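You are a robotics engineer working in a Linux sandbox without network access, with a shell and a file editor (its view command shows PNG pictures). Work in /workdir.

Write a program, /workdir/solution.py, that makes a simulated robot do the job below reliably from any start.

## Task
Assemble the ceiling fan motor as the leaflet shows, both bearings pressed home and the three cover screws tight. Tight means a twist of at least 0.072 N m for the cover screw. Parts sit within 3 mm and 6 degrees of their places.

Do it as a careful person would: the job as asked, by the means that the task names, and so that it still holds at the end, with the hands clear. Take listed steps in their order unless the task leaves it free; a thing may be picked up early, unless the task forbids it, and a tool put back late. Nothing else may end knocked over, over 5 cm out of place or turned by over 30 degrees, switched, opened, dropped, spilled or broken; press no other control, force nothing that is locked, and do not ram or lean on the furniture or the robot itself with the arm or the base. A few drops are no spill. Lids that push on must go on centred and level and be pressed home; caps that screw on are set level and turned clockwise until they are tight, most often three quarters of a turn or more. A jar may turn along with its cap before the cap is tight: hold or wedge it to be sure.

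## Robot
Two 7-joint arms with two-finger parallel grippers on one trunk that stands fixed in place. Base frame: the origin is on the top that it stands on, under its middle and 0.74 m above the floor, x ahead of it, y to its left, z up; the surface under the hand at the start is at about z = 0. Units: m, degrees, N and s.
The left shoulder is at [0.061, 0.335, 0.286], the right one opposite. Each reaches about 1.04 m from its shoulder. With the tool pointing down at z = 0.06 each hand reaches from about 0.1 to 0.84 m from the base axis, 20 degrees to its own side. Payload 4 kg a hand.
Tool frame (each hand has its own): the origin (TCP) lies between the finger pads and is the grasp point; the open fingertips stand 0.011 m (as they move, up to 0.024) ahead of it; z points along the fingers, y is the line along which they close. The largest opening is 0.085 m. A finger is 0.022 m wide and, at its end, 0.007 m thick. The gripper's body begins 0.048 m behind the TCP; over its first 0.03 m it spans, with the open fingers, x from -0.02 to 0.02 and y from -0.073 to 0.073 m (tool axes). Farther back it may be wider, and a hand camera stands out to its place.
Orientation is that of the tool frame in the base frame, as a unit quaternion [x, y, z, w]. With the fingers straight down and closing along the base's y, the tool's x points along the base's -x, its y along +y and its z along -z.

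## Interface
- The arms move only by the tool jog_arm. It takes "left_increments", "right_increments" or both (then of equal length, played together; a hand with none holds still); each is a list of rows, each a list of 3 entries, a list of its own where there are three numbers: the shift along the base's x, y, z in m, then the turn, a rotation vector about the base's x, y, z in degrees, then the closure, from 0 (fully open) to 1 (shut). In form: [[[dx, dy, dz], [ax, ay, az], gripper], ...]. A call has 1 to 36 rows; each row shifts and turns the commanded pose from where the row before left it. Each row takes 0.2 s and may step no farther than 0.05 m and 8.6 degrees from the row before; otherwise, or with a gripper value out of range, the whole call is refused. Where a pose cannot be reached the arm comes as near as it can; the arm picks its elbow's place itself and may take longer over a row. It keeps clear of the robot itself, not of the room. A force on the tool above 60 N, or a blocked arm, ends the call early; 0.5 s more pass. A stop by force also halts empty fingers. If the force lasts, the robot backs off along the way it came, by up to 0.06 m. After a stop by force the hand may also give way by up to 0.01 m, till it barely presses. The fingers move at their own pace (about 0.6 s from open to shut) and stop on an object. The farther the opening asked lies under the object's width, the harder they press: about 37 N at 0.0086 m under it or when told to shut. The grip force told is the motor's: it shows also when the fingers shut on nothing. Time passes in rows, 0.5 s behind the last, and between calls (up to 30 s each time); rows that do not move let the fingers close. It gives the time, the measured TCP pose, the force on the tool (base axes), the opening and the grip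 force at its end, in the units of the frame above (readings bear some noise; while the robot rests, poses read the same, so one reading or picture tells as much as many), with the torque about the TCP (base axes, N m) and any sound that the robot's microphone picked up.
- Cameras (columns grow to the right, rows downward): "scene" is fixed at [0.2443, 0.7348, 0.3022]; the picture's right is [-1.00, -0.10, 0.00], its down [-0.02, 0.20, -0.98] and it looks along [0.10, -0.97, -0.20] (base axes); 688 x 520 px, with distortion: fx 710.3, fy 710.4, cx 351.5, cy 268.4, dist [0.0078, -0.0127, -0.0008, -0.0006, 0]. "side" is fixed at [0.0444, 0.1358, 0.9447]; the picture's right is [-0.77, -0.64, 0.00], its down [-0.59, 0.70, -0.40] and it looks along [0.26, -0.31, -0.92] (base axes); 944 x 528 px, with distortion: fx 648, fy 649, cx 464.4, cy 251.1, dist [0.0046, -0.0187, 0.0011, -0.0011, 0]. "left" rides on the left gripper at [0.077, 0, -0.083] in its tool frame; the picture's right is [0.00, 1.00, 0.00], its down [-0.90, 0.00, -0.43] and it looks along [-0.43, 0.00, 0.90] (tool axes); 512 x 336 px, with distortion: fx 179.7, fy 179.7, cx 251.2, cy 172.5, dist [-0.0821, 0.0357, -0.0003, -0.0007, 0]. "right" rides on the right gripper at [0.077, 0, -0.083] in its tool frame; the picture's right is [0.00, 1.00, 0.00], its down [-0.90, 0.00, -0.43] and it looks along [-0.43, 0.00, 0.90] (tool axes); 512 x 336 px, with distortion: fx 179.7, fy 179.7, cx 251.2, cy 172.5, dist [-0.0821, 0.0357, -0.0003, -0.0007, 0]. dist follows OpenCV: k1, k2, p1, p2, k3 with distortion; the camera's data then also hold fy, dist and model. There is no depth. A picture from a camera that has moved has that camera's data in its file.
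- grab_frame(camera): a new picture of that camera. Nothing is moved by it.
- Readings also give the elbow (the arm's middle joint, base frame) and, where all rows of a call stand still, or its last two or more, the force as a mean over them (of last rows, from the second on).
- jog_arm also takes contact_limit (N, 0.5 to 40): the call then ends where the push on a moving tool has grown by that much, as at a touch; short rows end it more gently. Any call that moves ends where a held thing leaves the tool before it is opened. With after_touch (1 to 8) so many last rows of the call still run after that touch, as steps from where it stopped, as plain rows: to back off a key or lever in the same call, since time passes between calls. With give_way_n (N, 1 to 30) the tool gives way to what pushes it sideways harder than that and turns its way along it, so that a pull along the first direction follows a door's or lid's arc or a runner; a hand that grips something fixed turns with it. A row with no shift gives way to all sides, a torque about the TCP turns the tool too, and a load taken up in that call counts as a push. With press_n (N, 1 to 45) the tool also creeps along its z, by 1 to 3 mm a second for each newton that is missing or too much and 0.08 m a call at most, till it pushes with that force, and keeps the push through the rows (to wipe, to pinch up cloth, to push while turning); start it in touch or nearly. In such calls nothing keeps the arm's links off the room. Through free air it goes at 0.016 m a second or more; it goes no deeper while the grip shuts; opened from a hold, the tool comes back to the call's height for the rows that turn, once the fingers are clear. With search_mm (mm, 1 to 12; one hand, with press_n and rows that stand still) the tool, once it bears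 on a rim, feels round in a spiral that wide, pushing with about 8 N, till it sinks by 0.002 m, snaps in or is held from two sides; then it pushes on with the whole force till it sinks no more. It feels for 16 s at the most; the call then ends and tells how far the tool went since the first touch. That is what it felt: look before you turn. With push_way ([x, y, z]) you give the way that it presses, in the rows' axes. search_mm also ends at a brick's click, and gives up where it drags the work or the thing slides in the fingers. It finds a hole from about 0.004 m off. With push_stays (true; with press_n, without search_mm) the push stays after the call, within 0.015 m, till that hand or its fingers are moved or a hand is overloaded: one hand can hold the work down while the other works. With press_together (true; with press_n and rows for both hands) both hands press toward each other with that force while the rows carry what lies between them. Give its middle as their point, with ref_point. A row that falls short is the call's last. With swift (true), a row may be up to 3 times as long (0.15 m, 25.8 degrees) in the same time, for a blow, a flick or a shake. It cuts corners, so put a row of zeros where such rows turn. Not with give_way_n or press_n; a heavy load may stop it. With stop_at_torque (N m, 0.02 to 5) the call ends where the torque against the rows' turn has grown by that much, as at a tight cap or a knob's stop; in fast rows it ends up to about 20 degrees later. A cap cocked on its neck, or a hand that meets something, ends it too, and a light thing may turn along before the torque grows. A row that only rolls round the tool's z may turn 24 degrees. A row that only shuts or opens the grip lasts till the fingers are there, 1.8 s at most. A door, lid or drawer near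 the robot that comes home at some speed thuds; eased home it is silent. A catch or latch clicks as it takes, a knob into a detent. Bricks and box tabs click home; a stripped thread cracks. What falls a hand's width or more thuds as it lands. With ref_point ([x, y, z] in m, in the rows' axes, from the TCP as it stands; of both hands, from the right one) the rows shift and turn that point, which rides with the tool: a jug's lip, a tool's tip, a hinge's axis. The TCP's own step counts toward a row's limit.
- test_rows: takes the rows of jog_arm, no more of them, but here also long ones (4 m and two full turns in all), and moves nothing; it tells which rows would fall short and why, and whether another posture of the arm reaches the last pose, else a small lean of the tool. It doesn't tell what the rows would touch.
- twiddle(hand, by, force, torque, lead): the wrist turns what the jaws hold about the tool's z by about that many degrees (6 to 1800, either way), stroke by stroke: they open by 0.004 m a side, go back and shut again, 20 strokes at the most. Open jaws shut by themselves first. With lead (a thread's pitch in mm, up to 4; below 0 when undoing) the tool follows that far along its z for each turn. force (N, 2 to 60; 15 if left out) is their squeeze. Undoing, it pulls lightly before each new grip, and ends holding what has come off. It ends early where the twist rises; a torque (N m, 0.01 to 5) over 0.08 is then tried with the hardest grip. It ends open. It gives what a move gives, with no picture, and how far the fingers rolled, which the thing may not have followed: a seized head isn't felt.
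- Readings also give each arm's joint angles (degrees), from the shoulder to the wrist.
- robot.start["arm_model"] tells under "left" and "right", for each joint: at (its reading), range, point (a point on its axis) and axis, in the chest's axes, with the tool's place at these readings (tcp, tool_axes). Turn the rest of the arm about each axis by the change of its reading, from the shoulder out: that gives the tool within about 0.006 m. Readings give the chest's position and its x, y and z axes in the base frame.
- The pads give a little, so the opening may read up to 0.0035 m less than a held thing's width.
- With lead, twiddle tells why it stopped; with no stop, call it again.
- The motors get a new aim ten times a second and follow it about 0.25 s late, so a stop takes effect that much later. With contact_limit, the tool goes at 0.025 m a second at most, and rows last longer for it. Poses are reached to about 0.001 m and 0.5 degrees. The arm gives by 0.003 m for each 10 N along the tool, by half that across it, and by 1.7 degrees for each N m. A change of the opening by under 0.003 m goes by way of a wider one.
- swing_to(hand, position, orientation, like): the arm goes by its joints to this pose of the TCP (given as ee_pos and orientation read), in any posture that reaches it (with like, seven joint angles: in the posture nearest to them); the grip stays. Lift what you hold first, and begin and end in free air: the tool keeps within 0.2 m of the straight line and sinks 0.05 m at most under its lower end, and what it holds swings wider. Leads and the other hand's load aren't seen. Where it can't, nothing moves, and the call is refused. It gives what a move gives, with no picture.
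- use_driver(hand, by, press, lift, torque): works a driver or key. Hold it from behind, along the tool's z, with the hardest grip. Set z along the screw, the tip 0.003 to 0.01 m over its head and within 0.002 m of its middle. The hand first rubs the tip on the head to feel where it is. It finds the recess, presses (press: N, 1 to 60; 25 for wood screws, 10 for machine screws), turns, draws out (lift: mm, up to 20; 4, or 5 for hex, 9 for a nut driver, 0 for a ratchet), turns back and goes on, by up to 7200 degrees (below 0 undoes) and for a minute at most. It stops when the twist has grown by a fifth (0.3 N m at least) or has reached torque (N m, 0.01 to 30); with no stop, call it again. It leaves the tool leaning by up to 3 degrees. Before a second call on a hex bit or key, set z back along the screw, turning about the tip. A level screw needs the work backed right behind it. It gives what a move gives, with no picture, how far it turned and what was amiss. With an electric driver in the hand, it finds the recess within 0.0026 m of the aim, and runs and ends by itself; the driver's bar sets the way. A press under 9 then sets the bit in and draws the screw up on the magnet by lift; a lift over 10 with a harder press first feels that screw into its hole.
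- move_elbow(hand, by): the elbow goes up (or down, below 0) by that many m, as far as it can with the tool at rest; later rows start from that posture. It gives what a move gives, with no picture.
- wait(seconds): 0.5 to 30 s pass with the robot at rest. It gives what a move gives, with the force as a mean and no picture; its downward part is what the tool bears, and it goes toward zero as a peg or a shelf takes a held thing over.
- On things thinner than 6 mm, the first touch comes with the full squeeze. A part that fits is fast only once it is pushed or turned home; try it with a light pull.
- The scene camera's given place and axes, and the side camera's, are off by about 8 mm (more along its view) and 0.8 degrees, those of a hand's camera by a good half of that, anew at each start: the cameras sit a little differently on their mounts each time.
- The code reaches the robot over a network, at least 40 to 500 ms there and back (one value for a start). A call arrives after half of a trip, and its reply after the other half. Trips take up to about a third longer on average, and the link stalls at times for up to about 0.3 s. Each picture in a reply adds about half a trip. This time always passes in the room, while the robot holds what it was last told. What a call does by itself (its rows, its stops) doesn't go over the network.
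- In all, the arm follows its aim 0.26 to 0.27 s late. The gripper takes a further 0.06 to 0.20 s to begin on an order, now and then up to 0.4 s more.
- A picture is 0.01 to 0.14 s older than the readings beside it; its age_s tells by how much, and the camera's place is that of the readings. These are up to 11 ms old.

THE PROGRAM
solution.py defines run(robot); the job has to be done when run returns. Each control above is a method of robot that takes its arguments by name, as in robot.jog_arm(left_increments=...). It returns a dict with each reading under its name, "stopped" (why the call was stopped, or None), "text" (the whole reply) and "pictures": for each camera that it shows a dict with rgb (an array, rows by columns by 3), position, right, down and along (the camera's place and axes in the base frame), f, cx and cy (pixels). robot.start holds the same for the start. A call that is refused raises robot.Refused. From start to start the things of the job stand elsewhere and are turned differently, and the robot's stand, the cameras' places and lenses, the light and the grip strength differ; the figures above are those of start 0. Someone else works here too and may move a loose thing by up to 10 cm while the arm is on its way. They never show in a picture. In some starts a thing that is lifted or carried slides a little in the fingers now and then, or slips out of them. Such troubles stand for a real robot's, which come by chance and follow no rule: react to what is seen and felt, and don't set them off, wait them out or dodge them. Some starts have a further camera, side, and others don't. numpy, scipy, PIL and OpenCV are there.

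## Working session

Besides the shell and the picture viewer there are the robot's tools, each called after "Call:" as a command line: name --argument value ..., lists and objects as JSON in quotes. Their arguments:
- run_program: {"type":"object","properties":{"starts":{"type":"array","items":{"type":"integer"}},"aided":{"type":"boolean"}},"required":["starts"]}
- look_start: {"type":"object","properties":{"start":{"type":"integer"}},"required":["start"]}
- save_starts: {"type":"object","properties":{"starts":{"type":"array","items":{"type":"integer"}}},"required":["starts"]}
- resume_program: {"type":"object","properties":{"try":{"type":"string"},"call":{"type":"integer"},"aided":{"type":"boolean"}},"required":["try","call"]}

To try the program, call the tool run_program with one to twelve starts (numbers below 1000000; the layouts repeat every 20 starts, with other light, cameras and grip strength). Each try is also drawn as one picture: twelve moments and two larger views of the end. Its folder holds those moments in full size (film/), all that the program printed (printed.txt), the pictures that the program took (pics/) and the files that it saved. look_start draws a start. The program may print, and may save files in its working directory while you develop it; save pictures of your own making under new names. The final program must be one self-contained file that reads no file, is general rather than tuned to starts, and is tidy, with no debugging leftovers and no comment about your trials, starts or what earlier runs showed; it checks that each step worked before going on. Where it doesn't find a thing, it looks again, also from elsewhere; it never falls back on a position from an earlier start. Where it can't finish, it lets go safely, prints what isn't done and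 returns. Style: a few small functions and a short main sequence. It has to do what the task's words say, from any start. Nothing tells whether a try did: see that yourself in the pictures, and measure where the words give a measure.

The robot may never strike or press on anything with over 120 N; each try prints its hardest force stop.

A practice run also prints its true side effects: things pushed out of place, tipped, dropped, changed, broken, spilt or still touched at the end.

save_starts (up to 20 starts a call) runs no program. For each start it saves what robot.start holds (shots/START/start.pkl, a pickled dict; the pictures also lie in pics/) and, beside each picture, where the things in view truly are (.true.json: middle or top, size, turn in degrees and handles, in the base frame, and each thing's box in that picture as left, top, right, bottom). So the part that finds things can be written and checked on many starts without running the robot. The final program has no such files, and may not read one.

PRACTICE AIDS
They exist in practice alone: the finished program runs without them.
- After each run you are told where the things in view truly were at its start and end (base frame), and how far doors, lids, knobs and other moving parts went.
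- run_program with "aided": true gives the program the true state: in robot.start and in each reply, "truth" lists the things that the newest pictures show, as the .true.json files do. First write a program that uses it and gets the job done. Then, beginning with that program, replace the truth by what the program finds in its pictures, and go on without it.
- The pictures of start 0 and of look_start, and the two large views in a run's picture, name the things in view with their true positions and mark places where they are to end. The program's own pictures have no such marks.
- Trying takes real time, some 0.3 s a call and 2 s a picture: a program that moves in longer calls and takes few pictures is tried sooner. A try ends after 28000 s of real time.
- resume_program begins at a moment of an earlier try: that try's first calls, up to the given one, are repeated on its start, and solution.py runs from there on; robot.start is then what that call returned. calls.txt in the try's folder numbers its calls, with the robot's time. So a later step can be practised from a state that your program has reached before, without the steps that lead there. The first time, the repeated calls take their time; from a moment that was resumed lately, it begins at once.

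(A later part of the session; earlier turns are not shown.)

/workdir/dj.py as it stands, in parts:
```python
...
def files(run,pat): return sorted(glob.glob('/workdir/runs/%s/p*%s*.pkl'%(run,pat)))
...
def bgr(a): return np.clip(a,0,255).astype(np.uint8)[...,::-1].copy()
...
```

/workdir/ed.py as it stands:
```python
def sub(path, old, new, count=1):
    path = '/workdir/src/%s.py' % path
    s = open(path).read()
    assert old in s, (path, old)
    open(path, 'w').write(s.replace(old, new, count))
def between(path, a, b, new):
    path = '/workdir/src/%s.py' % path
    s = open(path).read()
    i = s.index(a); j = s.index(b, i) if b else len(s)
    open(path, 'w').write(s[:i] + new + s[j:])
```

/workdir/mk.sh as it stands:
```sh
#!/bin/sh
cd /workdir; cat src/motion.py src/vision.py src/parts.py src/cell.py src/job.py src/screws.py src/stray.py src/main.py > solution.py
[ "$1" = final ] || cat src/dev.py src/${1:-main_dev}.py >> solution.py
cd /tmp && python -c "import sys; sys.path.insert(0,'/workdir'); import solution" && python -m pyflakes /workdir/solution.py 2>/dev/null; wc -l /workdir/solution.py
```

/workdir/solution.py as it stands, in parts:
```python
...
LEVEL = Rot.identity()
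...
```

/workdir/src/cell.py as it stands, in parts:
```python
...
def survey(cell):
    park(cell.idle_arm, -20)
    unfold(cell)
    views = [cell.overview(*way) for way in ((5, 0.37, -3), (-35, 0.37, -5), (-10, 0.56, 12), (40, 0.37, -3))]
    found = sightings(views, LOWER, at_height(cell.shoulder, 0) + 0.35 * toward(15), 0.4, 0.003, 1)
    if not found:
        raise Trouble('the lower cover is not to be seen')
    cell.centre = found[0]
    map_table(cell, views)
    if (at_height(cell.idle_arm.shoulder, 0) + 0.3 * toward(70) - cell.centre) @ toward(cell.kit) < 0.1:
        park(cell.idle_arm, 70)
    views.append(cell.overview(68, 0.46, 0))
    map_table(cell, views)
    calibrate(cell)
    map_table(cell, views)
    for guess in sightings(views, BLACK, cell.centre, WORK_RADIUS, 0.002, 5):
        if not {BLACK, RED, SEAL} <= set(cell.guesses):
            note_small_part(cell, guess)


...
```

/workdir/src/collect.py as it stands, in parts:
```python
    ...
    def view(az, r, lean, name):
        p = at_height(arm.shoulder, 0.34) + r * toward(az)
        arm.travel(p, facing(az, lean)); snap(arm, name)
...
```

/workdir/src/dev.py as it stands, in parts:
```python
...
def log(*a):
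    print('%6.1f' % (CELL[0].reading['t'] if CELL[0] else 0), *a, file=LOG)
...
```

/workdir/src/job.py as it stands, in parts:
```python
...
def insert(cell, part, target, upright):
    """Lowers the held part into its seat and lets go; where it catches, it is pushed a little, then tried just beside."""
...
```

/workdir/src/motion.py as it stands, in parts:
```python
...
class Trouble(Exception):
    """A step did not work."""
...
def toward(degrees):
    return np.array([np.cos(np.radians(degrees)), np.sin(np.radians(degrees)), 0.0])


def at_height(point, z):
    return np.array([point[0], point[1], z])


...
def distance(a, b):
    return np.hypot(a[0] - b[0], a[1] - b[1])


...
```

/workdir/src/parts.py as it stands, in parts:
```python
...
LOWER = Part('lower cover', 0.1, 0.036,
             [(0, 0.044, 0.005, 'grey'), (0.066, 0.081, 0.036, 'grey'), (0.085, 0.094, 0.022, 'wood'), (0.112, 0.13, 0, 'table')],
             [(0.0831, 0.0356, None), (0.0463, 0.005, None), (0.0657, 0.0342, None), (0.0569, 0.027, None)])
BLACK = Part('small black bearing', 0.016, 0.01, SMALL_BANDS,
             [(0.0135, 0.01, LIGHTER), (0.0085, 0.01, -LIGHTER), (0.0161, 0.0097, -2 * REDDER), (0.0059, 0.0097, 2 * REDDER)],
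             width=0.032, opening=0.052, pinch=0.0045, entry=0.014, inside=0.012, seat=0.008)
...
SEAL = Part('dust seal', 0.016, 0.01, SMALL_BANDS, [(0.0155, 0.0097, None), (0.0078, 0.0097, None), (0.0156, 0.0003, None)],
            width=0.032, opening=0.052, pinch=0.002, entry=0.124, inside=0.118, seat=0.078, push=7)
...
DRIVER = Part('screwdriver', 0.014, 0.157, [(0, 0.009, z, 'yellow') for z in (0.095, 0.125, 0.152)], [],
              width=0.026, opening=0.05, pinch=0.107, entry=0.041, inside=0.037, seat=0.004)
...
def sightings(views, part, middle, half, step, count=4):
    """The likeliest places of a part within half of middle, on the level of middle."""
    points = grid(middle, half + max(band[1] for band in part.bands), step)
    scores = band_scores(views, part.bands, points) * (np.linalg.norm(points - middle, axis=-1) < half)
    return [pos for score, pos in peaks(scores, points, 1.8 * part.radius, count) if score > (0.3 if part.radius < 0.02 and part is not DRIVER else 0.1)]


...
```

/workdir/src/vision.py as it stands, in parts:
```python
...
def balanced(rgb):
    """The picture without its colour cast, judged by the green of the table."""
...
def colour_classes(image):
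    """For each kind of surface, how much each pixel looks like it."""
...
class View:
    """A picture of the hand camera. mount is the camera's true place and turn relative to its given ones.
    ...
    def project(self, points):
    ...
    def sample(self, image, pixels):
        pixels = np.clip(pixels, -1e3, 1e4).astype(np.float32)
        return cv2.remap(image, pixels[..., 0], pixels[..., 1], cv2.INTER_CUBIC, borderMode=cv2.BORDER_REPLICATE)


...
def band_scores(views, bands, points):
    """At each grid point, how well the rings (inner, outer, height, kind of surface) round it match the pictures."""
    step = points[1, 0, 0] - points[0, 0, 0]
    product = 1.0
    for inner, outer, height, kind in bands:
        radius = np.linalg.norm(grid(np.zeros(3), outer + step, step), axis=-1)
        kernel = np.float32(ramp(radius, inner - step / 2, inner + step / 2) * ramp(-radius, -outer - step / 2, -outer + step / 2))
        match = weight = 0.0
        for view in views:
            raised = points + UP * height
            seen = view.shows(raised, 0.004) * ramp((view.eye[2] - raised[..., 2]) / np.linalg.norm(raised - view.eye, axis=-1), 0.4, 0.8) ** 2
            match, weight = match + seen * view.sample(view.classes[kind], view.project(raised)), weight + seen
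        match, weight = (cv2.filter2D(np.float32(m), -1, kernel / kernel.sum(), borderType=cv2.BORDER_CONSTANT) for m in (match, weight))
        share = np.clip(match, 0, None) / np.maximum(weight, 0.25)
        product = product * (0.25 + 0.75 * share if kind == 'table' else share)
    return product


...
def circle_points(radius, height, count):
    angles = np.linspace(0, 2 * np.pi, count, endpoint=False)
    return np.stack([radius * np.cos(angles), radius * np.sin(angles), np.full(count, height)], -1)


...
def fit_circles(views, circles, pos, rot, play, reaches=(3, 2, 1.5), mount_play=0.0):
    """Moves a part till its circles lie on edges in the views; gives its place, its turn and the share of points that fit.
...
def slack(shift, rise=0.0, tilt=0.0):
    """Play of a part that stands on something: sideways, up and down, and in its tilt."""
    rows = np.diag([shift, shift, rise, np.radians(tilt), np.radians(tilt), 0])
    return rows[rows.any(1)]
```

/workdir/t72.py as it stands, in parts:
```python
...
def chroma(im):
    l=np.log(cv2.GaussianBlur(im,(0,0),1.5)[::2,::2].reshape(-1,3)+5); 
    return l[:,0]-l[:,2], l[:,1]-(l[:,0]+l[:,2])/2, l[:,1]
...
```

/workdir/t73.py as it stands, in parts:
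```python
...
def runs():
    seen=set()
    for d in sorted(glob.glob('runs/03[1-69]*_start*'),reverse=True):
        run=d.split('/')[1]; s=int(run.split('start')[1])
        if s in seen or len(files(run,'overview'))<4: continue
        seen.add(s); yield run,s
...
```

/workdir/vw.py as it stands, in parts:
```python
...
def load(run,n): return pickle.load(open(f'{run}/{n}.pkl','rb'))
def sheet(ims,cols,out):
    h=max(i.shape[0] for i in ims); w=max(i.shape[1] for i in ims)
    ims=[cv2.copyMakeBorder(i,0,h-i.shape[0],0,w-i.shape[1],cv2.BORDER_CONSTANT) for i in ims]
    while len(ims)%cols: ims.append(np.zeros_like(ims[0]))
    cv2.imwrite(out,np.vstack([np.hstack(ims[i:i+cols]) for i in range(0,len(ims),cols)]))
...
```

```bash
cd /workdir && cat > t76.py <<'E'
from t73 import *
import re
def ratio(view,pos):
    light=view.tones[...,0].copy()
    mean=lambda r,h: view.sample(light, view.project(pos + circle_points(r, h, 40))[None]).mean()
    return mean(0.011,0.01)**3/(mean(0.026,0)*mean(0.0143,0.01)*mean(0.0068,0.01))
rows=[]
for run,s in runs():
    if int(run[:3])<32: continue
    lastp=None
    for l in open('runs/%s/log.txt'%run):
        m=re.search(r'#\d+ (p\d+)_',l)
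        if m: lastp=int(m.group(1)[1:])
        m=re.search(r' find (small black bearing|dust seal) \[([^\]]*)\]',l)
        if not m: continue
        part=BLACK if 'black' in m.group(1) else SEAL; g=np.array(m.group(2).split(),float)
        if s==147 and g[1]<-0.3: part=SEAL
        d=pickle.load(open(glob.glob('runs/%s/p%03d_*'%(run,lastp))[0],'rb'))
        for blur in (0,1.0):
            pic=dict(d['pic']); 
            if blur: pic['rgb']=cv2.GaussianBlur(pic['rgb'],(0,0),blur)
            v=View(pic,d['pos'][2],d['width'],d['mount'])
            p=sightings([v],BLACK,g,0.03,0.001)[0]
            fb=fit_circles([v],BLACK.circles,p,LEVEL,slack(0.003),(4,3,2,1.5)); fs=fit_circles([v],SEAL.circles,p,LEVEL,slack(0.003),(4,3,2,1.5))
            rows.append((run,lastp,part is BLACK,blur,ratio(v,p),ratio(v,fb[0]),ratio(v,fs[0]),fb[2],fs[2],1000*distance(p,(fb if part is BLACK else fs)[0])))
pickle.dump(rows,open('/tmp/rows.pkl','wb'))
for blur in (0,1.0):
  for b in (True,False):
    a=np.array([r[4:] for r in rows if r[2]==b and r[3]==blur]); print('blur',blur,'black' if b else 'seal',len(a),'cols: ratio@sight ratio@blackfit ratio@sealfit qB qS off'); print(np.round(np.percentile(a,[0,5,50,95,100],axis=0),2))
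E
python t76.py; python - <<'E'
import sys; sys.path.insert(0,'/workdir')
import os; os.chdir('/workdir')
from t73 import *
out=[]
for run,s in runs():
    g=pickle.load(open(files(run,'overview')[0],'rb'))['pic']['rgb'].mean(-1).astype(np.float32)[220:,:]
    e=lambda a: np.percentile(np.hypot(*np.gradient(a)),99)
    out.append((round(float(e(g)/e(cv2.GaussianBlur(g,(0,0),2))),2),s))
print(sorted(out))
E
```

```text
blur 0 black 71 cols: ratio@sight ratio@blackfit ratio@sealfit qB qS off
[[0.03 0.02 0.03 0.53 0.31 0.01]
 [0.05 0.03 0.05 0.59 0.35 0.03]
 [0.18 0.16 0.24 0.82 0.44 0.08]
 [0.3  0.26 0.51 0.94 0.57 1.13]
 [0.46 0.32 0.8  0.97 0.64 1.44]]
blur 0 seal 61 cols: ratio@sight ratio@blackfit ratio@sealfit qB qS off
[[1.21 0.75 1.31 0.09 0.24 0.02]
 [2.03 1.14 1.91 0.13 0.45 0.03]
 [2.93 2.82 3.04 0.23 0.67 0.98]
 [4.2  4.19 4.58 0.3  0.86 1.73]
 [4.8  4.41 5.89 0.34 0.87 2.27]]
blur 1.0 black 71 cols: ratio@sight ratio@blackfit ratio@sealfit qB qS off
[[0.08 0.08 0.12 0.36 0.22 0.02]
 [0.1  0.09 0.18 0.41 0.26 0.07]
 [0.28 0.25 0.5  0.62 0.38 0.65]
 [0.41 0.35 0.71 0.81 0.49 1.34]
 [0.48 0.45 0.87 0.92 0.55 1.45]]
blur 1.0 seal 61 cols: ratio@sight ratio@blackfit ratio@sealfit qB qS off
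[[1.19 0.74 1.06 0.09 0.25 0.02]
 [1.71 1.63 1.64 0.12 0.4  0.06]
 [2.42 2.39 2.48 0.19 0.62 1.1 ]
 [2.99 3.13 3.12 0.26 0.81 2.21]
 [3.33 3.42 3.56 0.27 0.82 3.67]]
[(1.83, 144), (1.88, 72), (1.89, 159), (2.0, 71), (2.01, 65), (2.02, 0), (2.02, 2), (2.02, 59), (2.03, 146), (2.04, 18), (2.05, 143), (2.06, 116), (2.09, 113), (2.1, 8), (2.11, 66), (2.13, 64), (2.13, 131), (2.15, 60), (2.18, 68), (2.19, 53), (2.19, 132), (2.2, 155), (2.22, 142), (2.24, 35), (2.24, 45), (2.24, 70), (2.24, 136), (2.24, 154), (2.25, 126), (2.28, 26), (2.3, 106), (2.32, 122), (2.34, 44), (2.35, 147), (2.36, 129), (2.36, 137), (2.36, 140), (2.37, 118), (2.39, 57), (2.46, 61), (2.47, 69), (2.47, 123), (2.47, 128), (2.5, 63), (2.53, 50), (2.6, 158), (2.61, 103), (2.62, 3), (2.62, 62), (2.64, 101), (2.66, 153), (2.68, 114), (2.72, 47), (2.73, 124), (2.76, 102), (2.76, 115), (2.78, 12), (2.87, 130), (2.88, 7), (2.88, 119), (2.9, 107), (2.93, 141), (3.0, 31), (3.0, 54), (3.05, 125), (3.11, 100)]
```

```bash
cd /workdir && cat > /tmp/e.py <<'E'
import sys; sys.path.insert(0,'/workdir')
from ed import *
sub('cell', """    found = sightings(views, LOWER, at_height(cell.shoulder, 0) + 0.35 * toward(15), 0.4, 0.003, 1)
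    if not found:
        raise Trouble('the lower cover is not to be seen')""", """    found = [pos for pos in sightings(views, LOWER, at_height(cell.shoulder, 0) + 0.35 * toward(15), 0.4, 0.003)
             if sightings(views, DRIVER, pos, 0.2, 0.003, 1)]
    if not found:
        raise Trouble('the lower cover and the screwdriver are not to be seen')""")
E
python /tmp/e.py; ./mk.sh; ls shots | tr '\n' ' '
```

```text
1602 /workdir/solution.py
0 1 10 11 12 13 14 15 16 17 18 19 2 3 4 5 6 7 8 9 
```

Call:
save_starts --starts '[200,201,202,203,204,205,206,207,208,209,210,211,212,213,214,215,216,217,218,219]'

```text
shots/200: start.pkl, pics/000_scene.true.json, pics/000_right.true.json, pics/000_left.true.json, pics/000_side.true.json
shots/201: start.pkl, pics/000_scene.true.json, pics/000_right.true.json, pics/000_left.true.json, pics/000_side.true.json
shots/202: start.pkl, pics/000_scene.true.json, pics/000_right.true.json, pics/000_left.true.json, pics/000_side.true.json
shots/203: start.pkl, pics/000_scene.true.json, pics/000_right.true.json, pics/000_left.true.json, pics/000_side.true.json
shots/204: start.pkl, pics/000_scene.true.json, pics/000_right.true.json, pics/000_left.true.json, pics/000_side.true.json
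shots/205: start.pkl, pics/000_scene.true.json, pics/000_right.true.json, pics/000_left.true.json, pics/000_side.true.json
shots/206: start.pkl, pics/000_scene.true.json, pics/000_right.true.json, pics/000_left.true.json, pics/000_side.true.json
shots/207: start.pkl, pics/000_scene.true.json, pics/000_right.true.json, pics/000_left.true.json, pics/000_side.true.json
shots/208: start.pkl, pics/000_scene.true.json, pics/000_right.true.json, pics/000_left.true.json, pics/000_side.true.json
shots/209: start.pkl, pics/000_scene.true.json, pics/000_right.true.json, pics/000_left.true.json, pics/000_side.true.json
shots/210: start.pkl, pics/000_scene.true.json, pics/000_right.true.json, pics/000_left.true.json, pics/000_side.true.json
shots/211: start.pkl, pics/000_scene.true.json, pics/000_right.true.json, pics/000_left.true.json, pics/000_side.true.json
shots/212: start.pkl, pics/000_scene.true.json, pics/000_right.true.json, pics/000_left.true.json, pics/000_side.true.json
shots/213: start.pkl, pics/000_scene.true.json, pics/000_right.true.json, pics/000_left.true.json, pics/000_side.true.json
shots/214: start.pkl, pics/000_scene.true.json, pics/000_right.true.json, pics/000_left.true.json, pics/000_side.true.json
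shots/215: start.pkl, pics/000_scene.true.json, pics/000_right.true.json, pics/000_left.true.json, pics/000_side.true.json
shots/216: start.pkl, pics/000_scene.true.json, pics/000_right.true.json, pics/000_left.true.json, pics/000_side.true.json
shots/217: start.pkl, pics/000_scene.true.json, pics/000_right.true.json, pics/000_left.true.json, pics/000_side.true.json
shots/218: start.pkl, pics/000_scene.true.json, pics/000_right.true.json, pics/000_left.true.json, pics/000_side.true.json
shots/219: start.pkl, pics/000_scene.true.json, pics/000_right.true.json, pics/000_left.true.json, pics/000_side.true.json
```

Call:
save_starts --starts '[220,221,222,223,224,225,226,227,228,229,230,231,232,233,234,235,236,237,238,239]'

```text
shots/220: start.pkl, pics/000_scene.true.json, pics/000_right.true.json, pics/000_left.true.json, pics/000_side.true.json
shots/221: start.pkl, pics/000_scene.true.json, pics/000_right.true.json, pics/000_left.true.json, pics/000_side.true.json
shots/222: start.pkl, pics/000_scene.true.json, pics/000_right.true.json, pics/000_left.true.json, pics/000_side.true.json
shots/223: start.pkl, pics/000_scene.true.json, pics/000_right.true.json, pics/000_left.true.json, pics/000_side.true.json
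shots/224: start.pkl, pics/000_scene.true.json, pics/000_right.true.json, pics/000_left.true.json, pics/000_side.true.json
shots/225: start.pkl, pics/000_scene.true.json, pics/000_right.true.json, pics/000_left.true.json, pics/000_side.true.json
shots/226: start.pkl, pics/000_scene.true.json, pics/000_right.true.json, pics/000_left.true.json, pics/000_side.true.json
shots/227: start.pkl, pics/000_scene.true.json, pics/000_right.true.json, pics/000_left.true.json, pics/000_side.true.json
shots/228: start.pkl, pics/000_scene.true.json, pics/000_right.true.json, pics/000_left.true.json, pics/000_side.true.json
shots/229: start.pkl, pics/000_scene.true.json, pics/000_right.true.json, pics/000_left.true.json, pics/000_side.true.json
shots/230: start.pkl, pics/000_scene.true.json, pics/000_right.true.json, pics/000_left.true.json, pics/000_side.true.json
shots/231: start.pkl, pics/000_scene.true.json, pics/000_right.true.json, pics/000_left.true.json, pics/000_side.true.json
shots/232: start.pkl, pics/000_scene.true.json, pics/000_right.true.json, pics/000_left.true.json, pics/000_side.true.json
shots/233: start.pkl, pics/000_scene.true.json, pics/000_right.true.json, pics/000_left.true.json, pics/000_side.true.json
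shots/234: start.pkl, pics/000_scene.true.json, pics/000_right.true.json, pics/000_left.true.json, pics/000_side.true.json
shots/235: start.pkl, pics/000_scene.true.json, pics/000_right.true.json, pics/000_left.true.json, pics/000_side.true.json
shots/236: start.pkl, pics/000_scene.true.json, pics/000_right.true.json, pics/000_left.true.json, pics/000_side.true.json
shots/237: start.pkl, pics/000_scene.true.json, pics/000_right.true.json, pics/000_left.true.json, pics/000_side.true.json
shots/238: start.pkl, pics/000_scene.true.json, pics/000_right.true.json, pics/000_left.true.json, pics/000_side.true.json
shots/239: start.pkl, pics/000_scene.true.json, pics/000_right.true.json, pics/000_left.true.json, pics/000_side.true.json
```

```bash
cd /workdir && cat > t77.py <<'E'
from t72 import *
rows=[];ims={}
for s in range(200,240):
    rgb=pickle.load(open('shots/%d/start.pkl'%s,'rb'))['pictures']['right']['rgb']; im=rgb.astype(np.float32)
    t,g,l=chroma(im); m=(g>0.1)&(abs(t)<0.45)&(l>np.log(50))&(l<np.log(240))
    gr=im.mean(-1)[220:]; e=lambda a: np.percentile(np.hypot(*np.gradient(a)),99)
    tb=colour_classes(balanced(rgb))['table']>0.9; hp=im-cv2.GaussianBlur(im,(0,0),2)
    rows.append((s,np.median(t[m]),np.median(g[m]),np.exp(np.median(l[m]))-5,e(gr)/e(cv2.GaussianBlur(gr,(0,0),2)),np.median(abs((hp[...,0]-hp[...,1])[tb])),m.mean())); ims[s]=rgb
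a=np.array(rows); pick=[]
for k,n in enumerate(['t','g','bright','sharp','noise'],1):
    o=a[np.argsort(a[:,k])]; print(n,[(int(r[0]),round(float(r[k]),3)) for r in o[[0,1,2,3,-3,-2,-1]]]); pick+=[int(o[0,0]),int(o[-1,0])]
out=[]
for s in pick:
    im=np.vstack([bgr(ims[s])[:230],bgr(balanced(ims[s]))[:230]]); cv2.putText(im,str(s),(4,20),0,0.8,(0,255,255),2); out.append(cv2.resize(im,None,fx=0.6,fy=0.6,interpolation=cv2.INTER_AREA))
sheet(out,5,'v/a.png')
E
python t77.py
```

```text
t [(227, -0.191), (220, -0.155), (214, -0.134), (226, -0.131), (233, 0.089), (235, 0.097), (234, 0.115)]
g [(205, 0.135), (230, 0.135), (203, 0.137), (211, 0.138), (207, 0.183), (221, 0.186), (217, 0.212)]
bright [(215, 86.78), (231, 90.993), (213, 93.625), (233, 97.95), (225, 146.732), (214, 148.211), (219, 153.042)]
sharp [(211, 1.8), (227, 1.836), (228, 1.902), (209, 1.955), (236, 3.23), (239, 3.54), (200, 3.73)]
noise [(223, 0.473), (211, 0.479), (217, 0.479), (234, 0.48), (216, 0.535), (200, 0.539), (204, 0.542)]
```

View /workdir/v/a.png

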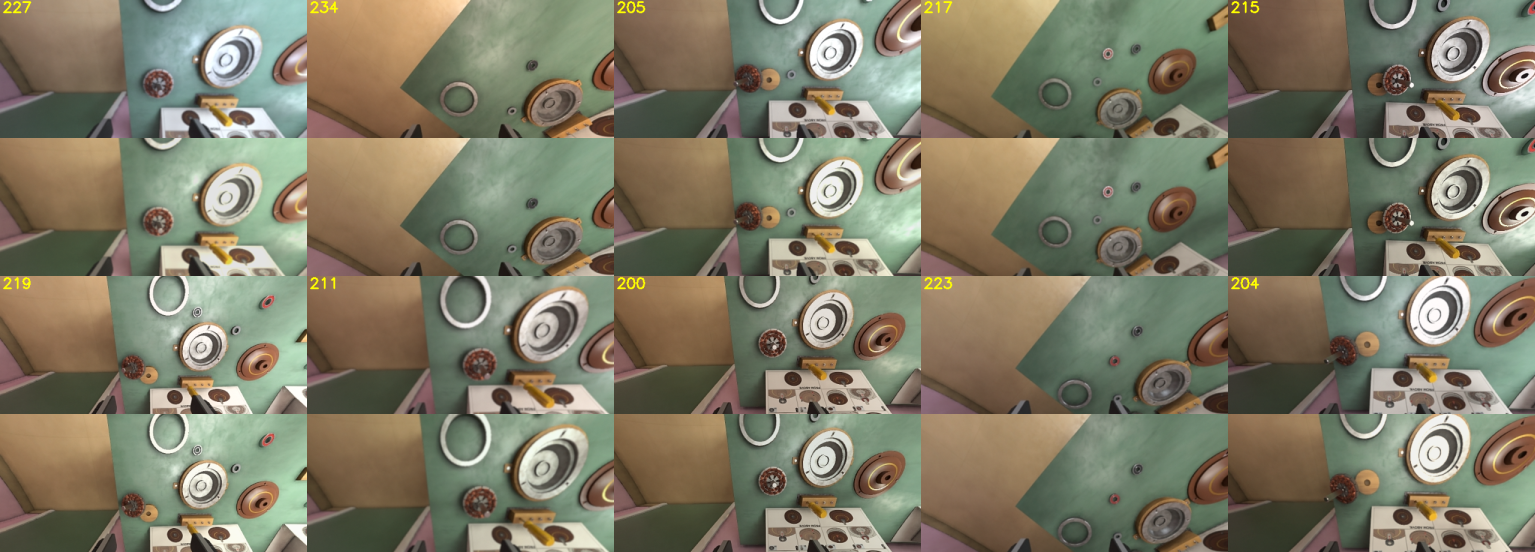

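```bash
cd /workdir && sed -n '/===== tighten screw 2/,/===== tighten screw 3/p' runs/039_start146/log.txt | grep -E "^ *[0-9.]+ (stroke|snug|touch|find_recess|feel_tip|TROUBLE|head_near)|roll/snug" | cut -c1-175; grep -h " snug " runs/039_start*/log.txt | awk '{print $3,$7}' | tr '\n' ' '; echo; sed -n '/===== tighten screw 1/,/TROUBLE/p' runs/039_start153/log.txt | grep -E "^ *[0-9.]+ (stroke|snug|touch|find_recess|feel_tip|TROUBLE|head_near)" | cut -c1-150
```

```text
1413.4 touch 0.1
1416.6 feel_tip held [ -3.5  -1.1 129.6] w 0.0259 true mid []
1423.5 head_near ['find_recess'] [ 3.2 -0.8]
1423.5 find_recess [ 0.5081 -0.2249  0.0496] holes 222.0 []
1446.7 stroke z [51.1 50.2 50.  49.1] off [-0.5 -1. ] rose 0 tip [ -3.5  -1.1 129.6] j7 -118 
1466.0 stroke z [51.9 51.8] off [ 0.4 -0.1] rose 0 tip [ -4.3  -1.7 129.5] j7 39 
1473.3 touch 0.1
1484.5 stroke z [52.1 51.9] off [-0.5  0.1] rose 0 tip [ -4.3  -1.7 129.6] j7 40 
1503.9 stroke z [45.7 45.2 43.1] off [2.2 0.4] rose 0 tip [ -4.3  -1.7 129.6] j7 -40 
1511.8 touch 0.1
1513.8 TROUBLE in tighten screw 3 : the bit has slipped off the screw
1525.3 touch -0.1
1528.4 feel_tip held [ -2.5  -0.6 129.6] w 0.0259 true mid []
1600.0 touch -1.4
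1603.1 feel_tip held [  1.    0.4 129.6] w 0.0261 true mid []
1610.0 head_near ['find_recess'] [ 0.8 -0.8]
1610.0 find_recess [ 0.5067 -0.2249  0.0496] holes 222.9 []
1625.3 stroke z [51.6 51.4] off [ 0.8 -0.9] rose 0 tip [  1.    0.4 129.6] j7 39 
1632.8 touch 0.1
1655.3 stroke z [51.3 48.5 48.4 48. ] off [-0.5  0. ] rose 0 tip [  1.    0.4 129.7] j7 -116 
1681.5 stroke z [48.7 47.9 47.7 47.5] off [-0.5  0.2] rose 0 tip [  0.3  -0.  129.7] j7 -117 
1707.9 stroke z [47.4 47.1 46.9 46.9] off [ 0.1 -0.3] rose 0 tip [  0.3   0.1 129.7] j7 -116 
1731.8 stroke z [47.2 46.9 46.6 46.2] off [0. 0.] rose 0 tip [  0.3   0.  129.7] j7 -117 
1758.4 stroke z [46.4 46.2 45.9 45.7] off [ 0.1 -0.3] rose 0 tip [  0.1   0.1 129.7] j7 -117 
1784.5 stroke z [46.6 45.7 45.4 45.2] off [-0.   0.4] rose 0 tip [ -0.3   0.1 129.7] j7 -117 
1810.8 stroke z [45.8 45.3 45.1 44.7] off [0.2 0.3] rose 0 tip [ -0.3  -0.  129.7] j7 -117 
1837.1 stroke z [44.7 44.5 44.3 44.2] off [-0.3 -0.2] rose 1 tip [ -0.2  -0.1 129.7] j7 -105 
1837.1 #970 roll/snug/tighten press_=10 [0.5062, -0.2247, 0.1739] F [-1.4, 0.6, 9.0] T [0.01, 0.21, 0.0] w 0.0261  {}
1838.4 #971 roll/snug/tighten press_=10 [0.5061, -0.2246, 0.1739] F [-1.4, -0.8, 10.8] T [-0.06, 0.13, 0.2] w 0.0261  {}
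1839.7 #972 roll/snug/tighten press_=10 [0.5057, -0.2247, 0.1739] F [-1.0, -0.2, 9.5] T [0.0, 0.13, 0.18] w 0.0261  {}
1841.0 snug True T [0.0, 0.13, 0.18] 
True 0.17] True 0.17] True 0.17] True 0.19] True 0.18] True 0.29] True 0.16] True 0.16] True 0.18] True 0.16] True 0.14] True 0.2] True 0.17] True 0.18] True 0.18] True 0.22] True 0.16] True 0.18] True 0.21] True 0.21] True 0.17] True 0.15] True 0.16] True 0.17] True 0.18] True 0.14] True 0.23] True 0.22] True 0.23] True 0.15] True 0.2] True 0.16] True 0.13] 
 942.0 touch 0.2
 944.6 feel_tip held [  1.   -0.6 137.9] w 0.0251 true mid []
 949.7 head_near ['find_recess'] [-1.5 -0.5]
 949.7 find_recess [ 0.3945 -0.1445  0.0496] holes 178.7 []
 969.3 stroke z [50.2 48.9 48.7 48.4] off [ 0.6 -0.9] rose 0 tip [  1.   -0.6 137.9] j7 -124 
 994.2 stroke z [49.8 49.4 48.4 48.2] off [-0.2  0.3] rose 0 tip [  0.4  -0.4 137.9] j7 -124 
1011.2 stroke z [50.9 50.5] off [-0.  -0.1] rose 0 tip [  0.3   0.  137.9] j7 39 
1016.9 touch 2.8
1036.5 stroke z [47.9 47.7 47.5 47.4] off [0. 0.] rose 0 tip [  0.3   0.  140.7] j7 -124 
1059.8 stroke z [47.6 47.4 46.9 46.6] off [-0.2 -0. ] rose 0 tip [  0.2  -0.1 140.7] j7 -123 
1070.6 stroke z [50.7] off [-0.5  0.1] rose 0 tip [  0.5   0.1 140.7] j7 120 
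1076.5 touch 4.2
1094.8 stroke z [46.4 46.2 46.  45.8] off [ 0.1 -0.1] rose 0 tip [  0.5   0.1 144.9] j7 -125 
1108.5 stroke z [49.3] off [-0.7 -0.1] rose 0 tip [  0.2  -0.1 144.9] j7 121 
1114.2 touch 2.3
1132.3 stroke z [46.3 46.2 46.  45.8] off [-0.3 -0.1] rose 0 tip [  0.2  -0.1 147.2] j7 -125 
1138.0 touch 0.2
1152.4 stroke z [49.6] off [-0.3  0. ] rose 0 tip [  0.2  -0.1 147.4] j7 121 
1158.0 touch 4.0
1159.6 TROUBLE in tighten screw 2 : the screwdriver has slid in the fingers
```

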